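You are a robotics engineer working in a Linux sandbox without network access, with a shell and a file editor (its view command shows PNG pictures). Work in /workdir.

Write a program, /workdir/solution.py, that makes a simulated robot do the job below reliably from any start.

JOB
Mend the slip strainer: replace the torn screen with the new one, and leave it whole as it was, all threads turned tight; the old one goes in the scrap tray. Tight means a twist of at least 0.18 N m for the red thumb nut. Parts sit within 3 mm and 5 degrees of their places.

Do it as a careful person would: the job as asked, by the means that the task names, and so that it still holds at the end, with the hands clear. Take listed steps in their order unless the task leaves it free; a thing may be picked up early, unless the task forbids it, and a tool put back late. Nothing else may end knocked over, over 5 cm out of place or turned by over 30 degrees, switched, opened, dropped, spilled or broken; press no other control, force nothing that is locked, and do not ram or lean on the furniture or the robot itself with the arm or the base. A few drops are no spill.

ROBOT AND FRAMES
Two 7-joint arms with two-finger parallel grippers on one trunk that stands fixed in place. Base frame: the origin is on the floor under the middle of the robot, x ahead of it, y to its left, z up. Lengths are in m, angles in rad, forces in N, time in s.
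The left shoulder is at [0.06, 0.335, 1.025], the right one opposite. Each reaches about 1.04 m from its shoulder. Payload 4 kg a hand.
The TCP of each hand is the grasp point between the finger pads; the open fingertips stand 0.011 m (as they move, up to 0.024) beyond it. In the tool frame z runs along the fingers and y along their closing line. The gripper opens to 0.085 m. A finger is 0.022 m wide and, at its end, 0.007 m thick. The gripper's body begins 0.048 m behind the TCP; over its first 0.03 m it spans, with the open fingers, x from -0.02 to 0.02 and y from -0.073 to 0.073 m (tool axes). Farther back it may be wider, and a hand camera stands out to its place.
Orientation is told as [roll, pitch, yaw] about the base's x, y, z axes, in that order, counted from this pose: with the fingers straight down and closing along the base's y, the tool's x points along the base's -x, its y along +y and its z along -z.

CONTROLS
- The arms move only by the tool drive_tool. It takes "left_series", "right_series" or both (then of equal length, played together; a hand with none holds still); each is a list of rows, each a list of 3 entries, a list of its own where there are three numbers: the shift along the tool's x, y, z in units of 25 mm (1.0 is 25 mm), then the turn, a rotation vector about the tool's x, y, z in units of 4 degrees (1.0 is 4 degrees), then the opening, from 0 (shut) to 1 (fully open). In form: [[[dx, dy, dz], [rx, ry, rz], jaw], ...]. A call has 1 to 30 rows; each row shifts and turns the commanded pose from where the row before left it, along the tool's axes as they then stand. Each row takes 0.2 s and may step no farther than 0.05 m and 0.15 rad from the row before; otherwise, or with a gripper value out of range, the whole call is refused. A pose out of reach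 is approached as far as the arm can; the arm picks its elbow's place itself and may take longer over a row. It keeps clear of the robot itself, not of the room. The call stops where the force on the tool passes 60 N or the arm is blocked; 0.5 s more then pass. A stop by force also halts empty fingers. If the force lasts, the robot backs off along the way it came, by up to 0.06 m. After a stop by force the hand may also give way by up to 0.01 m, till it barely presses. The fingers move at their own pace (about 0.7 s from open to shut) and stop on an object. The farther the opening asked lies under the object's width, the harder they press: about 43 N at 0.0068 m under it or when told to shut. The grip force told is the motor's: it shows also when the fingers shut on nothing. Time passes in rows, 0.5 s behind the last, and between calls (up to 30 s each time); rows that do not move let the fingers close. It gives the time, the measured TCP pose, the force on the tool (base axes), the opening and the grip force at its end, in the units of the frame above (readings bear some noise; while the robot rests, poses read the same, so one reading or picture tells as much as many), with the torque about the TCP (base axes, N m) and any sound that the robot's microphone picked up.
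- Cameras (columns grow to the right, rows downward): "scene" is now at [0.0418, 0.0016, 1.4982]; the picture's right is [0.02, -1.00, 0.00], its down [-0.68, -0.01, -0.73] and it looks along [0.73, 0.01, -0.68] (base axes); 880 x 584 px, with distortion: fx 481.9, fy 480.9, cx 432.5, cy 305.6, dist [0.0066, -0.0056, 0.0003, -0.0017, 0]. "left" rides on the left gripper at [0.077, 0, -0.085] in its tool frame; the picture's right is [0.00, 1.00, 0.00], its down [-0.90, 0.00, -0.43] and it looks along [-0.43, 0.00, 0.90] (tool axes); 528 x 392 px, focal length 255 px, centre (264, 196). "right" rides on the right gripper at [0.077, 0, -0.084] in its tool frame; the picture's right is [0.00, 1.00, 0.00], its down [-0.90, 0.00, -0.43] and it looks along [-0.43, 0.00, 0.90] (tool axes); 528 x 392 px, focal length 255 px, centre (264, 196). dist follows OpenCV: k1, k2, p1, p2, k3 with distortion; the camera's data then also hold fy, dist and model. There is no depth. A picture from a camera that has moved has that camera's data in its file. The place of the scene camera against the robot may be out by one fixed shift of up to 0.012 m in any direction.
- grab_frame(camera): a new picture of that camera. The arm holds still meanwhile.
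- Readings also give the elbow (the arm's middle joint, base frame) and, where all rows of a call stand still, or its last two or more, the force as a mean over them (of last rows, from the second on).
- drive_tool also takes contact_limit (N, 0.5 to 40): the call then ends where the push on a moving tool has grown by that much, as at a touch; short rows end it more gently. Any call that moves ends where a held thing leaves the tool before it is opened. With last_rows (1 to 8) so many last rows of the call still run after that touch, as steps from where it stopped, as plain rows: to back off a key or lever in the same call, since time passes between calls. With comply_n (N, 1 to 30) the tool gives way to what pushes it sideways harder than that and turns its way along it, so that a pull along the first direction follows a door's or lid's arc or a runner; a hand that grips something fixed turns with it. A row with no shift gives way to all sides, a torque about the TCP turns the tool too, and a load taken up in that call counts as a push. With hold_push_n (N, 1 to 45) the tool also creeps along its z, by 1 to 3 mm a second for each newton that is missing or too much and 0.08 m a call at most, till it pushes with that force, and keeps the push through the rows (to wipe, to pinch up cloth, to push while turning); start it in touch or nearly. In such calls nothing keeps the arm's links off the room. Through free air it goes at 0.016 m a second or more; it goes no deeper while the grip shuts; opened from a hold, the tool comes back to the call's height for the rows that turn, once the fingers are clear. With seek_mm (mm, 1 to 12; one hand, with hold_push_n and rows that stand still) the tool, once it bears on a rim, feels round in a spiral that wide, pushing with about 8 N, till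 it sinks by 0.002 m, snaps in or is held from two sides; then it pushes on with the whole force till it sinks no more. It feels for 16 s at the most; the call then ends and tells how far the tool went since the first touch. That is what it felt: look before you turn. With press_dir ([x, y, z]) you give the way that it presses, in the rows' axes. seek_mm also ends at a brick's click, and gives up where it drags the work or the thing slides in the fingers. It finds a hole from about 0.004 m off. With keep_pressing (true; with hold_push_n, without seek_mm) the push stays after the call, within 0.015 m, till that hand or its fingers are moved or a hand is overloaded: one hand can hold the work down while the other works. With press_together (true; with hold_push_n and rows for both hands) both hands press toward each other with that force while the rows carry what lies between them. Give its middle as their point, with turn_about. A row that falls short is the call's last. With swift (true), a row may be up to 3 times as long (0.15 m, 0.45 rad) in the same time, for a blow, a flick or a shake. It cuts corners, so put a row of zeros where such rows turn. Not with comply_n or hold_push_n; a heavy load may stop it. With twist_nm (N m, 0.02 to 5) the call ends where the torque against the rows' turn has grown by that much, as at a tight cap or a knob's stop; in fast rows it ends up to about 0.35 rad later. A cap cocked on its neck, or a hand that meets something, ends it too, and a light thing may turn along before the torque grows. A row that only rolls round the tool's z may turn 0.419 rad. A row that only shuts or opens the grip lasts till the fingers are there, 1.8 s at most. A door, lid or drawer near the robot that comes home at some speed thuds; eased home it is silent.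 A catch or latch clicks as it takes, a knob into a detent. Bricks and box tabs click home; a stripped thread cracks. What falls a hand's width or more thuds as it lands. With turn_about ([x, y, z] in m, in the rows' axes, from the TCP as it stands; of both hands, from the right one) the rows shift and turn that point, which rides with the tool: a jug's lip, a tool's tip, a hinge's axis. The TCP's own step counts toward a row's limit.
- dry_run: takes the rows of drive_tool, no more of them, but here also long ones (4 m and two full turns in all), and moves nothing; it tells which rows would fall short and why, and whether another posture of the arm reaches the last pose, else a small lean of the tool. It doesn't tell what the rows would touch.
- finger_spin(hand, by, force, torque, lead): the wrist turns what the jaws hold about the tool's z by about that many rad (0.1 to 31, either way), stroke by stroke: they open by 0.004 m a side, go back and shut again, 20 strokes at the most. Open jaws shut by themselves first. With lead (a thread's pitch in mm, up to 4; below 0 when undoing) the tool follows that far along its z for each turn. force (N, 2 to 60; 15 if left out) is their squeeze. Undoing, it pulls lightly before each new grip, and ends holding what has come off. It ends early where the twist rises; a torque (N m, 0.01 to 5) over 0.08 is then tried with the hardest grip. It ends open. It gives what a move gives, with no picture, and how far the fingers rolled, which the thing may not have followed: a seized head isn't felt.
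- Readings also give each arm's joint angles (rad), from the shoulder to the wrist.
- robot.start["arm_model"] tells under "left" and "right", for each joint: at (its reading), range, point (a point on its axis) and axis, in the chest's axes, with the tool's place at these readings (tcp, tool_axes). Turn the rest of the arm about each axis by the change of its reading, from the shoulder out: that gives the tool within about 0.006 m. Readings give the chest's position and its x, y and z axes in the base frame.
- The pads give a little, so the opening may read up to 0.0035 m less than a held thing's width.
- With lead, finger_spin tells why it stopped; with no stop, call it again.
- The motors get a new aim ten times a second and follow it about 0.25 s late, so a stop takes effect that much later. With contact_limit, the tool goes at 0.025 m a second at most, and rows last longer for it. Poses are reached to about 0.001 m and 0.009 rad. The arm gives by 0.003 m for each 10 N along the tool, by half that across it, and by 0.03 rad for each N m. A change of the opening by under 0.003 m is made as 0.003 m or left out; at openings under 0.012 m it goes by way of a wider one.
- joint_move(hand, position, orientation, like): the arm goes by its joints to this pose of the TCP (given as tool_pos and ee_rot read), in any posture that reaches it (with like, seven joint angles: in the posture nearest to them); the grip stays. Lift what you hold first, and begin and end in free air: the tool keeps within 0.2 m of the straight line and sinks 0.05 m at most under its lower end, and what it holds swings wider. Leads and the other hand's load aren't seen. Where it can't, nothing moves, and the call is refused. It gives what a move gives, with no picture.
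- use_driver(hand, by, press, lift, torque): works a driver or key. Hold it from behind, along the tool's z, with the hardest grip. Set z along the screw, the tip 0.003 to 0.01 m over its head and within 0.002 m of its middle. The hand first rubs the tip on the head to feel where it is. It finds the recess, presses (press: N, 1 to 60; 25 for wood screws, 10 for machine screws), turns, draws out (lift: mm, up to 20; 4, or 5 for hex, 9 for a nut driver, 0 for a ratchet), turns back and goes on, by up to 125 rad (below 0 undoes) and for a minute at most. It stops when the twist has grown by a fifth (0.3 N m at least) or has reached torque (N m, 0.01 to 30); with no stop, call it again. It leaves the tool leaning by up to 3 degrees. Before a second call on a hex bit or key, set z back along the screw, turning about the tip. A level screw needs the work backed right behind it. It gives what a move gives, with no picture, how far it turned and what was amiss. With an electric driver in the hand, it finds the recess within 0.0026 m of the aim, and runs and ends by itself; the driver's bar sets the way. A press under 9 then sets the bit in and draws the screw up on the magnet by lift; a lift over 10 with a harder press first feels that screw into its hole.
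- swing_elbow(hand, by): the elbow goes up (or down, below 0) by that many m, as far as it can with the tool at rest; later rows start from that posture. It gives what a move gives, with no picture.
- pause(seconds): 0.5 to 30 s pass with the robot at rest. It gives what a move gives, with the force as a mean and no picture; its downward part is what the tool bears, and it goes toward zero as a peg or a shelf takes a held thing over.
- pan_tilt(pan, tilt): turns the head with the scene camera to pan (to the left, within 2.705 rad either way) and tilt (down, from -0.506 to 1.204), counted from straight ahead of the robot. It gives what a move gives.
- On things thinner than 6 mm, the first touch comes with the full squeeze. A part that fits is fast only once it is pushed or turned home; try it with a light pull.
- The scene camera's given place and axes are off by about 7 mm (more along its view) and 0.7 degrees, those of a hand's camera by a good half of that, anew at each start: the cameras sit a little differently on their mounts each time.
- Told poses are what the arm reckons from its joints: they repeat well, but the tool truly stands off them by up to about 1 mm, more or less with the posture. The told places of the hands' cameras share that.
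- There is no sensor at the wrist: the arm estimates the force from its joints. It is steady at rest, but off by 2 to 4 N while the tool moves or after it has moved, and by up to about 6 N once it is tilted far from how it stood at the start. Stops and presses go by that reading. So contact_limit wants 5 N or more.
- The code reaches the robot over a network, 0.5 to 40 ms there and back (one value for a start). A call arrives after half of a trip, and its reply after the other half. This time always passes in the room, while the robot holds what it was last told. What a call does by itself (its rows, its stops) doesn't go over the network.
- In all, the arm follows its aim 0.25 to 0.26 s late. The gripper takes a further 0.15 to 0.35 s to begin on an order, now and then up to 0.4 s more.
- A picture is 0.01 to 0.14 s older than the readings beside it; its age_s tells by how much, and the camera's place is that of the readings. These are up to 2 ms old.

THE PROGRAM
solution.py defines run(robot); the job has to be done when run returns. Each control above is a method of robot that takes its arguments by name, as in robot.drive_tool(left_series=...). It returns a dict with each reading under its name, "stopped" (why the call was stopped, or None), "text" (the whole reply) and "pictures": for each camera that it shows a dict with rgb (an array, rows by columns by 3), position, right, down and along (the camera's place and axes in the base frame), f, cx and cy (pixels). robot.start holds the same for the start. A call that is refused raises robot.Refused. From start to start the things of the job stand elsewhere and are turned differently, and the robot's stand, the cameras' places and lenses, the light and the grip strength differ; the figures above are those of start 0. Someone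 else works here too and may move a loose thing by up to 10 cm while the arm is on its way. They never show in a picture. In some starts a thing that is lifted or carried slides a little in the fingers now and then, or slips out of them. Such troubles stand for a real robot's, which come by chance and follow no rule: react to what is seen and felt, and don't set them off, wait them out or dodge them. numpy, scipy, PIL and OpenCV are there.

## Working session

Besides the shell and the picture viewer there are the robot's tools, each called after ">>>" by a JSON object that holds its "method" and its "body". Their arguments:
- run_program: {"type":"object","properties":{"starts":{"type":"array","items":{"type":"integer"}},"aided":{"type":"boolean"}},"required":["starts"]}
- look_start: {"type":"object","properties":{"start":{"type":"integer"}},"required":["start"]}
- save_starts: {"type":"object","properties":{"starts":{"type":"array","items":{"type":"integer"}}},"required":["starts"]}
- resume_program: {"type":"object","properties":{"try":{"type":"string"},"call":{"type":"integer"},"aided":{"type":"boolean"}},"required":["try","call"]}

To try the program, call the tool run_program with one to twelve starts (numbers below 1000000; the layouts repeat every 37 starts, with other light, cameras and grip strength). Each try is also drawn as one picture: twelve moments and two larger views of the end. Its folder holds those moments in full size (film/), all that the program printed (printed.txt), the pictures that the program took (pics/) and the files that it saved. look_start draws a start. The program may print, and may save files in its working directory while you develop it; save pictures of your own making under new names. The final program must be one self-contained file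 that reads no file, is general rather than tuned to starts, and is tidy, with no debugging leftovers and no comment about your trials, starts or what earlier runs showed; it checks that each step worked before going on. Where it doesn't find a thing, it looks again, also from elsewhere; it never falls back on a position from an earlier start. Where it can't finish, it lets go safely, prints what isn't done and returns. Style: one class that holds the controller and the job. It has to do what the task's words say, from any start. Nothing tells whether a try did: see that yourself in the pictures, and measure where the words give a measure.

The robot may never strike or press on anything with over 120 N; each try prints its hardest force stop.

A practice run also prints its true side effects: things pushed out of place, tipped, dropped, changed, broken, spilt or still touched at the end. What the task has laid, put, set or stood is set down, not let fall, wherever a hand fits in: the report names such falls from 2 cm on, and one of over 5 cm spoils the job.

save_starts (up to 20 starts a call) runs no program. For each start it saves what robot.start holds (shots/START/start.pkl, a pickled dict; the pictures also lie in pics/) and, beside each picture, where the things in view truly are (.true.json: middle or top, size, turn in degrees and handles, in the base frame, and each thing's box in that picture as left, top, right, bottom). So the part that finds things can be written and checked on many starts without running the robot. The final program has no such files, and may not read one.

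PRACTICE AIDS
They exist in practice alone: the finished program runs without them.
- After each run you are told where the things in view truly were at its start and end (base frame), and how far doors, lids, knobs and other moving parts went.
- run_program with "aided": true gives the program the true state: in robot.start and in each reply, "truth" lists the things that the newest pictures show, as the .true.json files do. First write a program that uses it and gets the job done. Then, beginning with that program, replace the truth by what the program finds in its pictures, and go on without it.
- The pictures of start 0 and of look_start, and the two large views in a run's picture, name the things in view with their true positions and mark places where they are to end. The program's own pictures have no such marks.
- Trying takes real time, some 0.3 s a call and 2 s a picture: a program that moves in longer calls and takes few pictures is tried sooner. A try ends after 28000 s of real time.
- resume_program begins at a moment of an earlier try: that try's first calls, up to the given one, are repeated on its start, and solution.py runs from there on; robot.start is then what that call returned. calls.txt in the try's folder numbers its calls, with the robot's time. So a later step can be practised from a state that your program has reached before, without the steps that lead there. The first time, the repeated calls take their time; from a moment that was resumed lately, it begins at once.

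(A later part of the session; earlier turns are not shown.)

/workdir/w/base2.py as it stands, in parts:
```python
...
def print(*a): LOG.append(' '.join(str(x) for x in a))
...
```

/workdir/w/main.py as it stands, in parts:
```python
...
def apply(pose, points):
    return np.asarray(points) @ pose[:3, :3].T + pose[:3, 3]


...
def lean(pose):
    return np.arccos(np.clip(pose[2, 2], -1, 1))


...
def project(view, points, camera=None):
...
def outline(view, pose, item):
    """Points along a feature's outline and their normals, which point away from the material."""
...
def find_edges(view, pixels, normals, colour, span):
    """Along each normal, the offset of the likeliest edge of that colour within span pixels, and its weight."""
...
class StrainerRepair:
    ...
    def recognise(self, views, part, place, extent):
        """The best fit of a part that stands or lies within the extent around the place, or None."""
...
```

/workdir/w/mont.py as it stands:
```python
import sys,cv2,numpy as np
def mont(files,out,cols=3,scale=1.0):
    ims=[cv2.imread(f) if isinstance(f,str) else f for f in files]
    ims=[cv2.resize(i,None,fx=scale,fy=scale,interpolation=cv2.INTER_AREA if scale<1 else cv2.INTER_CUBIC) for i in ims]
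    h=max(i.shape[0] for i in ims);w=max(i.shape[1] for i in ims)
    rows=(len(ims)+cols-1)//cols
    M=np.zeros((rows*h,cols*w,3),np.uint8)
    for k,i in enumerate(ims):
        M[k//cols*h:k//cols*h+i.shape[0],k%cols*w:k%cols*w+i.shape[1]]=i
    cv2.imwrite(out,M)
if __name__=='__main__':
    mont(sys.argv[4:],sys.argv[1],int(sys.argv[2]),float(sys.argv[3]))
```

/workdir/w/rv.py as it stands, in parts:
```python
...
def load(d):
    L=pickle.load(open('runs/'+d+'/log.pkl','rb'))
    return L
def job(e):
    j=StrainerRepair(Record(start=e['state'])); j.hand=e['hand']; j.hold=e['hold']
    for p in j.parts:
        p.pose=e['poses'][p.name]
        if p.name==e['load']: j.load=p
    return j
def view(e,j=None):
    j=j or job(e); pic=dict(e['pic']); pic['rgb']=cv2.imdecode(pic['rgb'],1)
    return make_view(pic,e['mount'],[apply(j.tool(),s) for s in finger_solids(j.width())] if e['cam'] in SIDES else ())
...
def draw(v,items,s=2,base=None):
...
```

>>> {"method": "run_program", "body": {"starts": [1010,1012,1005], "aided": true}}

```text
start 1010: the program ran to its end; ended at 591 s after 172 calls; force stops 0; side effects: mend nut on the floor; picture: runs/011_start1010/film.png
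truly, at the start (base frame, m): strainer stand middle [0.639, 0.092, 0.811], turned -100.0 degrees; new screen middle [0.827, 0.124, 0.76], turned 99.0 degrees; brush bridge middle [0.639, 0.092, 0.853], turned -100.0 degrees; red thumb nut middle [0.653, 0.175, 0.876], turned -100.0 degrees; red thumb nut middle [0.625, 0.008, 0.876], turned -100.0 degrees; torn screen middle [0.639, 0.092, 0.827], turned -100.0 degrees; mend scrap top [0.7, -0.178, 0.744], turned -90.0 degrees; scrap tray middle [0.7, -0.178, 0.754], turned -90.0 degrees
truly, at the end (base frame, m): strainer stand middle [0.639, 0.092, 0.811], turned -100.0 degrees; new screen middle [0.827, 0.124, 0.76], turned 99.0 degrees; brush bridge middle [0.639, 0.092, 0.853], turned -100.0 degrees; red thumb nut middle [0.653, 0.175, 0.876], turned -100.0 degrees; red thumb nut middle [0.56, 0.184, 0.008], turned -139.0 degrees; torn screen middle [0.639, 0.092, 0.827], turned -100.0 degrees; mend scrap top [0.7, -0.178, 0.744], turned -90.0 degrees
Trying again: the first thumb nut slipped out of the fingers.
Stopped: the first thumb nut is nowhere to be seen. Not done: take off the first thumb nut; take off the second thumb nut; lift off the brush bridge; put the torn screen in the scrap tray; fit the new screen; put the brush bridge back; tighten the second thumb nut; tighten the first thumb nut; check the result.
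calls 172 time 591 cpu 43

start 1012: the program ran to its end; ended at 1261 s after 410 calls; force stops 0; side effects: mend nut on the floor; picture: runs/011_start1012/film.png
truly, at the start (base frame, m): strainer stand middle [0.628, 0.108, 0.811], turned -89.0 degrees; new screen middle [0.796, 0.06, 0.76], turned -178.0 degrees; brush bridge middle [0.628, 0.108, 0.853], turned -89.0 degrees; red thumb nut middle [0.626, 0.193, 0.876], turned -89.0 degrees; red thumb nut middle [0.629, 0.023, 0.876], turned -89.0 degrees; torn screen middle [0.628, 0.108, 0.827], turned -89.0 degrees; mend scrap top [0.622, -0.18, 0.744], turned -46.0 degrees; square rod middle [0.605, 0.274, 0.781], turned -90.0 degrees; square rod middle [0.605, 0.31, 0.781], turned -90.0 degrees; scrap tray middle [0.622, -0.18, 0.754], turned -46.0 degrees; square rod middle [0.605, 0.346, 0.781], turned -90.0 degrees; rod block middle [0.605, 0.31, 0.752], turned -90.0 degrees; upturned bud vase middle [0.745, 0.31, 0.799], turned -90.0 degrees
truly, at the end (base frame, m): strainer stand middle [0.628, 0.108, 0.811], turned -89.0 degrees; new screen middle [0.796, 0.06, 0.76], turned -178.0 degrees; brush bridge middle [0.628, 0.108, 0.853], turned -89.0 degrees; red thumb nut middle [0.53, 0.25, 0.748], turned 121.0 degrees; torn screen middle [0.628, 0.108, 0.827], turned -89.0 degrees; mend scrap top [0.622, -0.18, 0.744], turned -46.0 degrees; square rod middle [0.605, 0.346, 0.781], turned -90.0 degrees
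Trying again: the first thumb nut slipped out of the fingers.
Trying again: the second thumb nut slipped out of the fingers.
Trying again: the second thumb nut is not where it was.
Trying again: the second thumb nut is not where it was.
Trying again: the second thumb nut is not where it was.
Trying again: the second thumb nut is not where it was.
Trying again: the second thumb nut is not where it was.
Trying again: the second thumb nut is not where it was.
Stopped: the second thumb nut is nowhere to be seen. Not done: take off the second thumb nut; lift off the brush bridge; put the torn screen in the scrap tray; fit the new screen; put the brush bridge back; tighten the second thumb nut; tighten the first thumb nut; check the result.
calls 410 time 1261 cpu 81

start 1005: the program ran to its end; ended at 782 s after 256 calls; force stops 0; side effects: none; picture: runs/011_start1005/film.png
truly, at the start (base frame, m): strainer stand middle [0.606, 0.038, 0.811], turned -92.0 degrees; new screen middle [0.768, 0.074, 0.76], turned -177.0 degrees; brush bridge middle [0.606, 0.038, 0.853], turned -92.0 degrees; red thumb nut middle [0.608, 0.123, 0.876], turned -92.0 degrees; red thumb nut middle [0.603, -0.047, 0.876], turned -92.0 degrees; torn screen middle [0.606, 0.038, 0.827], turned -92.0 degrees; mend scrap top [0.65, -0.278, 0.744], turned -90.0 degrees; square rod middle [0.605, 0.274, 0.781], turned -90.0 degrees; square rod middle [0.605, 0.31, 0.781], turned -90.0 degrees; square rod middle [0.605, 0.346, 0.781], turned -90.0 degrees; rod block middle [0.605, 0.31, 0.752], turned -90.0 degrees; upturned bud vase middle [0.745, 0.31, 0.799], turned -90.0 degrees
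truly, at the end (base frame, m): strainer stand middle [0.606, 0.038, 0.811], turned -92.0 degrees; new screen middle [0.768, 0.074, 0.76], turned -177.0 degrees; brush bridge middle [0.605, 0.038, 0.853], turned -92.0 degrees; red thumb nut middle [0.585, 0.009, 0.822], turned 112.0 degrees; red thumb nut middle [0.603, -0.047, 0.876], turned -92.0 degrees; torn screen middle [0.606, 0.038, 0.827], turned -92.0 degrees; mend scrap top [0.65, -0.278, 0.744], turned -90.0 degrees; square rod middle [0.605, 0.346, 0.781], turned -90.0 degrees
Trying again: the first thumb nut slipped out of the fingers.
Trying again: the first thumb nut is not where it was.
Trying again: the first thumb nut is not where it was.
Trying again: the first thumb nut is not where it was.
Stopped: the first thumb nut is nowhere to be seen. Not done: take off the first thumb nut; take off the second thumb nut; lift off the brush bridge; put the torn screen in the scrap tray; fit the new screen; put the brush bridge back; tighten the second thumb nut; tighten the first thumb nut; check the result.
calls 256 time 782 cpu 61
```

```bash
cd /workdir && for s in 1010 1012 1005; do echo == $s; grep -n -B7 -A1 "DROP" runs/011_start$s/log.txt | cut -c1-190; grep "= examine\|= track first\|= track second\|= plan\|hand_over" runs/011_start$s/log.txt | cut -c1-170 | head -24; done
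```

```text
== 1010
102-        . fit first thumb nut n5 seen 0.44 agr 0.99 
103-        = watch_load [0.5849 -0.0520 0.9057 y-79 l0.5] ERR [-0.1, 1.0, -1.3] yaw -0.1 tilt 0 hold [0.0004 0.     0.0177] (0.2s)
104-        #58 drive_ r5  t 312 [ 0.5851 -0.0528  0.8832] [ 0.    0.01 -1.09] F [-1.  1.  0.] w 0.0295 j7 1.41  
105-        #59 drive_ r4  t 314 [ 0.5798 -0.0598  0.8835] [ 0.    0.01 -1.3 ] F [-1.  1.  1.] w 0.0295 j7 1.24  
106-        #60 look right (pic 15)
107-        . fit first thumb nut n5 seen 0.54 agr 0.97 
108-        = watch_load [0.5798 -0.0593 0.8657 y-90 l0.5] ERR [-0.2, 0.7, -1.3] yaw -0.4 tilt 0 hold [0.0003 0.0001 0.0178] (0.2s)
109:        DROP first thumb nut
110-        #61 drive_ r15  t 318 [ 0.58   -0.0609  0.8164] [ 0.    0.02 -1.3 ] F [-1.  1.  2.] w 0.0000 j7 1.23  heard: thud
      = plan brush bridge table left lean 0.00 [0.7100 0.2800 0.7960 y165 l0.0] (0.4s)
      = examine first thumb nut True [0.7708 -0.1070 0.7590 y-143 l22.2] ERR [117.8, -282.0, -117.0] yaw 2.4 tilt 0 (1.6s)
      = examine first thumb nut False [0.7708 -0.1070 0.7590 y-143 l22.2] ERR [117.8, -282.0, -117.0] yaw 2.4 tilt 0 (1.7s)
      = examine first thumb nut False [0.7708 -0.1070 0.7590 y-143 l22.2] ERR [117.8, -282.0, -117.0] yaw 2.4 tilt 0 (1.6s)
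      = examine first thumb nut True [0.6300 -0.1085 0.7604 y22 l23.4] ERR [-23.0, -283.5, -115.6] yaw -12.7 tilt 0 (1.7s)
      = examine first thumb nut False [0.6300 -0.1085 0.7604 y22 l23.4] ERR [-23.0, -283.5, -115.6] yaw -12.7 tilt 0 (1.7s)
      = examine first thumb nut True [0.7698 -0.1042 0.7584 y61 l33.7] ERR [116.8, -279.2, -117.6] yaw -19.2 tilt 0 (1.6s)
      = examine first thumb nut False [0.7698 -0.1042 0.7584 y61 l33.7] ERR [116.8, -279.2, -117.6] yaw -19.2 tilt 0 (1.6s)
      = examine first thumb nut True [0.7709 -0.1077 0.7604 y-179 l19.6] ERR [117.9, -282.7, -115.6] yaw 11.4 tilt 0 (1.5s)
      = examine first thumb nut False [0.7709 -0.1077 0.7604 y-179 l19.6] ERR [117.9, -282.7, -115.6] yaw 11.4 tilt 0 (1.7s)
      = examine first thumb nut True [0.6292 -0.2510 0.7560 y51 l68.4] ERR [-23.8, -426.0, -120.0] yaw 16.4 tilt 0 (1.6s)
      = examine first thumb nut False [0.6292 -0.2510 0.7560 y51 l68.4] ERR [-23.8, -426.0, -120.0] yaw 16.4 tilt 0 (1.7s)
      = examine first thumb nut False [0.6292 -0.2510 0.7560 y51 l68.4] ERR [-23.8, -426.0, -120.0] yaw 16.4 tilt 0 (1.2s)
      = examine first thumb nut False [0.6292 -0.2510 0.7560 y51 l68.4] ERR [-23.8, -426.0, -120.0] yaw 16.4 tilt 0 (1.5s)
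      = examine first thumb nut False [0.6292 -0.2510 0.7560 y51 l68.4] ERR [-23.8, -426.0, -120.0] yaw 16.4 tilt 0 (1.4s)
== 1012
107-        . fit first thumb nut n5 seen 0.54 agr 0.99 
108-        = watch_load [0.5730 0.2340 0.9060 y-133 l1.2] ERR [-0.0, -1.0, -2.0] yaw -0.3 tilt 1 hold [-0.0003  0.0002  0.0181] (0.2s)
109-        #62 drive_ l5  t 311 [0.5729 0.2342 0.8838] [ 0.    0.01 -1.98] F [-1. -0. -0.] w 0.0299 j7 -1.21  
110-        #63 drive_ l6  t 312 [0.5577 0.2462 0.8836] [ 0.    0.02 -2.47] F [-0. -0.  0.] w 0.0299 j7 -0.76  
111-        #64 look left (pic 15)
112-        . fit first thumb nut n5 seen 0.59 agr 0.99 
113-        = watch_load [0.5582 0.2468 0.8662 y-162 l1.3] ERR [-0.8, 0.8, -0.8] yaw 0.5 tilt 1 hold [ 0.0005 -0.0002  0.0174] (0.2s)
114:        DROP first thumb nut
115-        #65 drive_ l13  t 316 [0.5576 0.2467 0.8436] [ 0.    0.01 -2.47] F [-2.  0.  0.] w 0.0000 j7 -0.75  
--
265-      #144 drive_ l6  t 620 [0.6298 0.0223 0.9248] [-0.01  0.01 -0.62] F [-0.  1. -1.] w 0.0297 j7 -2.83  
266-      #145 look left (pic 36)
267-      . fit second thumb nut n5 seen 0.66 agr 0.99 
268-      = watch_load [0.6298 0.0220 0.9045 y-21 l0.3] ERR [0.8, -1.0, -1.5] yaw -0.1 tilt 0 hold [-0.0003 -0.0001  0.0203] (0.2s)
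269-      = plan brush bridge table left lean 0.00 [0.7400 0.2100 0.7960 y-30 l0.0] (0.4s)
270-      = choose_goal table [0.5500 -0.0500 0.7480 y90 l0.0] (0.6s)
271-      > set_down second thumb nut table
272:        DROP second thumb nut
273-        #146 drive_ l24  t 627 [ 0.5946 -0.0099  0.925 ] [-0.    0.02 -2.55] F [-0.  1. -1.] w 0.0000 j7 -1.11  heard: thud, thud, thud
      = plan brush bridge table left lean 0.00 [0.7500 0.2200 0.7960 y-45 l0.0] (0.4s)
      = examine first thumb nut True [0.5287 0.2646 0.7480 y-30 l0.0] ERR [0.7, -0.4, 0.0] yaw 1.0 tilt 0 (1.7s)
      = examine first thumb nut True [0.5284 0.2649 0.7480 y14 l0.0] ERR [0.4, -0.1, 0.0] yaw 0.2 tilt 0 (1.8s)
      = plan brush bridge table left lean 0.00 [0.7400 0.2100 0.7960 y-30 l0.0] (0.4s)
      = plan first thumb nut table left lean 0.00 [0.5400 0.2600 0.7480 y0 l0.0] (0.7s)
        = track first thumb nut True [0.5286 0.2648 0.7480 y14 l0.0] ERR [0.6, -0.2, 0.0] yaw -0.3 tilt 0 (0.3s)
        = track first thumb nut True [0.5227 0.2014 0.7480 y20 l0.0] ERR [0.7, 1.4, 0.0] yaw 5.9 tilt 0 (0.4s)
      = plan brush bridge table left lean 0.00 [0.7400 0.2100 0.7960 y-30 l0.0] (0.5s)
      = plan first thumb nut table left lean 0.30 [0.5300 0.2500 0.7480 y120 l0.0] (0.7s)
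        = track first thumb nut True [0.5225 0.1997 0.7480 y18 l0.0] ERR [0.5, -0.3, 0.0] yaw 4.0 tilt 0 (0.2s)
        = track first thumb nut True [0.5224 0.1996 0.7480 y16 l0.0] ERR [0.4, -0.4, 0.0] yaw 2.0 tilt 0 (0.3s)
        = track first thumb nut True [0.5225 0.1993 0.7480 y15 l0.0] ERR [0.5, -0.7, 0.0] yaw 0.9 tilt 0 (0.4s)
      = plan brush bridge table left lean 0.00 [0.7400 0.2100 0.7960 y-30 l0.0] (0.4s)
      = track first thumb nut True [0.5310 0.2499 0.7480 y31 l0.0] ERR [1.0, -0.1, 0.0] yaw 0.3 tilt 0 (0.3s)
      = plan brush bridge table left lean 0.00 [0.7400 0.2100 0.7960 y-30 l0.0] (0.4s)
      = examine second thumb nut True [0.7206 -0.1786 0.7628 y172 l29.3] ERR [190.6, -428.6, 14.8] yaw 5.5 tilt 0 (1.6s)
      = examine second thumb nut True [0.7211 -0.1813 0.7629 y129 l30.6] ERR [191.1, -431.3, 14.9] yaw 7.6 tilt 0 (1.7s)
      = plan brush bridge table left lean 0.00 [0.7500 0.2100 0.7960 y-30 l0.0] (0.4s)
      = plan second thumb nut table right lean 0.74 [0.5500 -0.0500 0.7480 y-90 l0.0] (0.7s)
        = track second thumb nut False [0.7211 -0.1813 0.7629 y129 l30.6] ERR [191.1, -431.3, 14.9] yaw 7.6 tilt 0 (0.0s)
      = examine second thumb nut True [0.6250 -0.0805 0.7599 y-44 l20.4] ERR [95.0, -330.5, 11.9] yaw 15.4 tilt 0 (1.6s)
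      = examine second thumb nut True [0.6220 -0.0799 0.7614 y102 l26.1] ERR [92.0, -329.9, 13.4] yaw -18.5 tilt 0 (1.7s)
      = plan brush bridge table left lean 0.00 [0.7400 0.2100 0.7960 y-30 l0.0] (0.4s)
      = plan second thumb nut table right lean 0.41 [0.5500 -0.0500 0.7480 y135 l0.0] (0.7s)
== 1005
96-      #56 look left (pic 13)
97-      . fit first thumb nut n5 seen 0.66 agr 0.99 
98-      = watch_load [0.6075 0.1222 0.9060 y-19 l0.4] ERR [-0.5, -0.8, -1.0] yaw 0.6 tilt 0 hold [ 0.     -0.0006  0.0176] (0.2s)
99-      = plan brush bridge table left lean 0.00 [0.6700 0.2100 0.7960 y0 l0.0] (0.4s)
100-      = choose_goal table [0.5700 -0.1300 0.7480 y75 l0.0] (0.6s)
101-      > set_down first thumb nut table
102-        #57 drive_ l3  t 307 [0.6074 0.1229 0.9338] [ 0.    0.   -0.33] F [ 0. -2. -0.] w 0.0276 j7 -2.87  
103:        DROP first thumb nut
104-        #58 drive_ l26  t 313 [0.5908 0.0037 0.9333] [ 0.    0.   -2.52] F [-1. -2.  1.] w 0.0000 j7 -1.10  
      = plan brush bridge table left lean 0.00 [0.6700 0.2100 0.7960 y0 l0.0] (0.4s)
      = examine first thumb nut False [0.5905 0.0042 0.9157 y-145 l0.0] ERR [-12.5, 51.2, 39.7] yaw -7.9 tilt 0 (1.7s)
      = examine first thumb nut True [0.5861 0.0090 0.8250 y-160 l40.0] ERR [1.1, -0.0, 3.0] yaw -2.1 tilt 35 (1.7s)
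      = examine first thumb nut True [0.5835 0.0083 0.8239 y127 l15.0] ERR [-1.5, -0.7, 1.9] yaw 14.9 tilt 35 (1.7s)
      = plan brush bridge table left lean 0.00 [0.7000 0.1900 0.7960 y-15 l0.0] (0.4s)
      = plan first thumb nut table left lean 0.03 [0.5400 0.2100 0.7480 y180 l0.0] (0.6s)
        = track first thumb nut False [0.5835 0.0083 0.8239 y127 l15.0] ERR [-1.5, -0.7, 1.9] yaw 14.9 tilt 35 (0.0s)
      = examine first thumb nut False [0.5835 0.0083 0.8239 y127 l15.0] ERR [-1.5, -0.7, 1.9] yaw 14.9 tilt 35 (1.6s)
      = examine first thumb nut True [0.5862 0.0090 0.8242 y-161 l39.4] ERR [1.2, -0.0, 2.2] yaw -2.8 tilt 35 (1.7s)
      = examine first thumb nut True [0.5839 0.0090 0.8223 y174 l14.4] ERR [-1.1, -0.0, 0.3] yaw 17.1 tilt 35 (1.6s)
      = plan brush bridge table left lean 0.00 [0.7000 0.1900 0.7960 y-15 l0.0] (0.4s)
      = plan first thumb nut table left lean 0.21 [0.5400 0.2100 0.7480 y165 l0.0] (0.6s)
        = track first thumb nut False [0.5839 0.0090 0.8223 y174 l14.4] ERR [-1.1, -0.0, 0.3] yaw 17.1 tilt 35 (0.0s)
      = examine first thumb nut False [0.5839 0.0090 0.8223 y174 l14.4] ERR [-1.1, -0.0, 0.3] yaw 17.1 tilt 35 (1.5s)
      = examine first thumb nut True [0.5862 0.0094 0.8254 y125 l40.9] ERR [1.2, 0.4, 3.4] yaw 13.0 tilt 35 (1.6s)
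      = examine first thumb nut True [0.5839 0.0088 0.8207 y-52 l14.7] ERR [-1.1, -0.2, -1.3] yaw 15.6 tilt 35 (1.6s)
      = plan brush bridge table left lean 0.00 [0.7000 0.1900 0.7960 y-15 l0.0] (0.4s)
      = plan first thumb nut table right lean 0.26 [0.5400 0.2100 0.7480 y-60 l0.0] (0.6s)
        = track first thumb nut False [0.5839 0.0088 0.8207 y-52 l14.7] ERR [-1.1, -0.2, -1.3] yaw 15.6 tilt 35 (0.0s)
      = examine first thumb nut True [0.5849 0.0090 0.8225 y22 l38.7] ERR [-0.1, 0.0, 0.5] yaw 0.3 tilt 35 (1.6s)
      = examine first thumb nut False [0.5849 0.0090 0.8225 y22 l38.7] ERR [-0.1, 0.0, 0.5] yaw 0.3 tilt 35 (1.6s)
      = examine first thumb nut True [0.5849 0.0096 0.8237 y150 l39.2] ERR [-0.1, 0.6, 1.7] yaw -7.3 tilt 35 (1.5s)
      = examine first thumb nut False [0.5849 0.0096 0.8237 y150 l39.2] ERR [-0.1, 0.6, 1.7] yaw -7.3 tilt 35 (1.6s)
      = examine first thumb nut True [0.5808 -0.3472 0.7596 y-133 l18.3] ERR [-22.2, -300.2, -116.4] yaw 3.7 tilt 0 (1.6s)
```

```bash
cd /workdir && cat > w/t14.py <<'E'
import glob,time
from rv import *
def cases(pat):
    for d in sorted(glob.glob('runs/'+pat)):
        L=load(d[5:])
        for k,e in enumerate(L):
            if 'examine' in e: yield d[5:],k,L,e
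def per_feature(views,g):
    out=[]
    for line in g.part.features:
        f=t=0
        for v in views:
            p,n=outline(v,g.pose,line)
            if len(p):
                o,w=find_edges(v,project(v,apply(g.pose,p)),n,line.colour,2); f+=(w*(abs(o)<1.3)).sum(); t+=len(p)
        out.append('%.2f'%(f/t) if t else '-')
    return ' '.join(out)
def truth_of(es,part,pose):
    name={'first thumb nut':'red thumb','second thumb nut':'red thumb'}.get(part.name,part.name)
    off={'brush bridge':-0.015}.get(part.name,0); mine=apply(pose,[0,0,off])
    ts=[t for e in es for t in e['truth'] or [] if t['name'].startswith(name)]
    if not ts: return None,None
    t=min(ts,key=lambda t:np.linalg.norm(np.array(t['centre'])-mine)); return np.linalg.norm(np.array(t['centre'])-mine)*1000,t['tilt']
if __name__=='__main__':
  ims=[]; only=[int(a) for a in sys.argv[2:]]
  for n,(d,k,L,e) in enumerate(cases(sys.argv[1])):
    if only and n not in only: continue
    x=e['examine']; j=job(e); part=next(p for p in j.parts if p.name==x['part']); es=L[k-x['count']+1:k+1]; views=[view(a) for a in es]
    g=j.recognise(views,part,x['place'],x['extent'])
    if g:
        err,tilt=truth_of(es,part,g.pose)
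        print(n,d,k,part.name[:6],x['extent'],'seen %.2f agr %.2f lean %.0f | err %s tilt %s |'%(g.seen,g.agreement,np.degrees(lean(g.pose)),err and round(err,1),tilt),per_feature(views,g)[:30])
    else: print(n,d,k,part.name[:6],x['extent'],'none')
    if only: ims+=[draw(v,[(part,g.pose)] if g else [],1) for v in views]
  if ims: mont(ims,'w/a.png',3)
E
python3 w/t14.py '011_*' | grep -v none
```

```text
1 011_start1005 19 first  0.17 seen 0.57 agr 0.96 lean 40 | err 2.8 tilt 35 | 0.45 0.66 0.67 - -
2 011_start1005 22 first  0.03 seen 0.49 agr 0.99 lean 37 | err 1.8 tilt 35 | 0.39 0.55 0.67 - -
4 011_start1005 29 first  0.17 seen 0.55 agr 0.95 lean 39 | err 2.5 tilt 35 | 0.42 0.68 0.62 - -
5 011_start1005 32 first  0.03 seen 0.37 agr 0.99 lean 13 | err 1.7 tilt 35 | 0.34 0.49 0.07 - -
7 011_start1005 39 first  0.17 seen 0.49 agr 0.93 lean 43 | err 4.6 tilt 35 | 0.37 0.60 0.57 - -
9 011_start1005 46 first  0.17 seen 0.64 agr 0.99 lean 38 | err 0.5 tilt 35 | 0.53 0.75 0.67 - -
10 011_start1005 49 first  0.03 seen 0.54 agr 1.00 lean 36 | err 0.9 tilt 35 | 0.40 0.67 0.67 - -
11 011_start1005 52 first  0.17 seen 0.56 agr 0.99 lean 39 | err 1.6 tilt 35 | 0.44 0.66 0.67 - -
13 011_start1005 58 first  0.17 seen 0.45 agr 0.83 lean 25 | err 227.9 tilt 0 | 0.40 0.55 0.38 - -
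17 011_start1005 70 first  0.17 seen 0.41 agr 0.86 lean 25 | err 229.7 tilt 0 | 0.39 0.57 0.13 - -
18 011_start1005 73 first  0.03 seen 0.35 agr 0.78 lean 32 | err 231.5 tilt 0 | 0.29 0.50 0.09 - -
20 011_start1005 79 first  0.17 seen 0.46 agr 0.82 lean 41 | err 343.2 tilt 0 | 0.42 0.58 0.34 - -
24 011_start1010 18 first  0.17 seen 0.43 agr 0.80 lean 27 | err 327.4 tilt 0 | 0.39 0.56 0.21 - -
27 011_start1010 27 first  0.17 seen 0.37 agr 0.77 lean 19 | err 453.0 tilt 0 | 0.34 0.53 0.09 - -
29 011_start1010 33 first  0.17 seen 0.39 agr 0.81 lean 35 | err 324.7 tilt 0 | 0.32 0.52 0.27 - -
31 011_start1010 39 first  0.17 seen 0.40 agr 0.81 lean 24 | err 327.0 tilt 0 | 0.37 0.54 0.20 - -
33 011_start1010 45 first  0.17 seen 0.38 agr 0.83 lean 68 | err 443.5 tilt 0 | 0.34 0.50 0.27 - -
38 011_start1012 18 first  0.17 seen 0.88 agr 1.00 lean 0 | err 0.6 tilt 0 | 0.73 0.97 1.00 - -
39 011_start1012 21 first  0.03 seen 0.87 agr 1.00 lean 0 | err 0.3 tilt 0 | 0.78 0.94 0.94 - -
40 011_start1012 39 second 0.17 seen 0.37 agr 0.77 lean 24 | err 470.1 tilt 0 | 0.34 0.48 0.22 - -
42 011_start1012 46 second 0.17 seen 0.41 agr 0.86 lean 20 | err 344.0 tilt 0 | 0.41 0.58 0.08 - -
44 011_start1012 53 second 0.17 seen 0.40 agr 0.82 lean 0 | err 428.1 tilt 0 | 0.36 0.52 0.26 - -
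46 011_start1012 59 second 0.17 seen 0.47 agr 0.82 lean 23 | err 472.3 tilt 0 | 0.41 0.64 0.26 - -
48 011_start1012 66 second 0.17 seen 0.43 agr 0.82 lean 16 | err 345.1 tilt 0 | 0.38 0.59 0.20 - -
49 011_start1012 69 second 0.03 seen 0.36 agr 0.78 lean 22 | err 342.7 tilt 0 | 0.27 0.52 0.12 - -
50 011_start1012 74 second 0.17 seen 0.40 agr 0.82 lean 24 | err 471.9 tilt 0 | 0.37 0.58 0.12 - -
52 011_start1012 80 second 0.17 seen 0.47 agr 0.82 lean 24 | err 472.7 tilt 0 | 0.41 0.64 0.25 - -
53 011_start1012 83 second 0.03 seen 0.38 agr 0.80 lean 41 | err 471.3 tilt 0 | 0.34 0.50 0.14 - -
54 011_start1012 87 second 0.17 seen 0.44 agr 0.85 lean 16 | err 343.8 tilt 0 | 0.42 0.60 0.17 - -
55 011_start1012 90 second 0.03 seen 0.36 agr 0.79 lean 12 | err 472.9 tilt 0 | 0.34 0.47 0.03 - -
56 011_start1012 93 second 0.17 seen 0.43 agr 0.83 lean 37 | err 472.1 tilt 0 | 0.38 0.57 0.27 - -
58 011_start1012 100 second 0.17 seen 0.44 agr 0.83 lean 33 | err 471.3 tilt 0 | 0.41 0.55 0.31 - -
59 011_start1012 103 second 0.03 seen 0.35 agr 0.78 lean 34 | err 472.3 tilt 0 | 0.32 0.47 0.06 - -
60 011_start1012 106 second 0.17 seen 0.43 agr 0.82 lean 33 | err 473.3 tilt 0 | 0.41 0.52 0.30 - -
61 011_start1012 109 second 0.03 seen 0.35 agr 0.79 lean 45 | err 472.2 tilt 0 | 0.31 0.46 0.15 - -
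62 011_start1012 112 second 0.17 seen 0.46 agr 0.83 lean 27 | err 472.6 tilt 0 | 0.40 0.66 0.22 - -
63 011_start1012 115 second 0.03 seen 0.37 agr 0.80 lean 24 | err 472.8 tilt 0 | 0.34 0.47 0.08 - -
```

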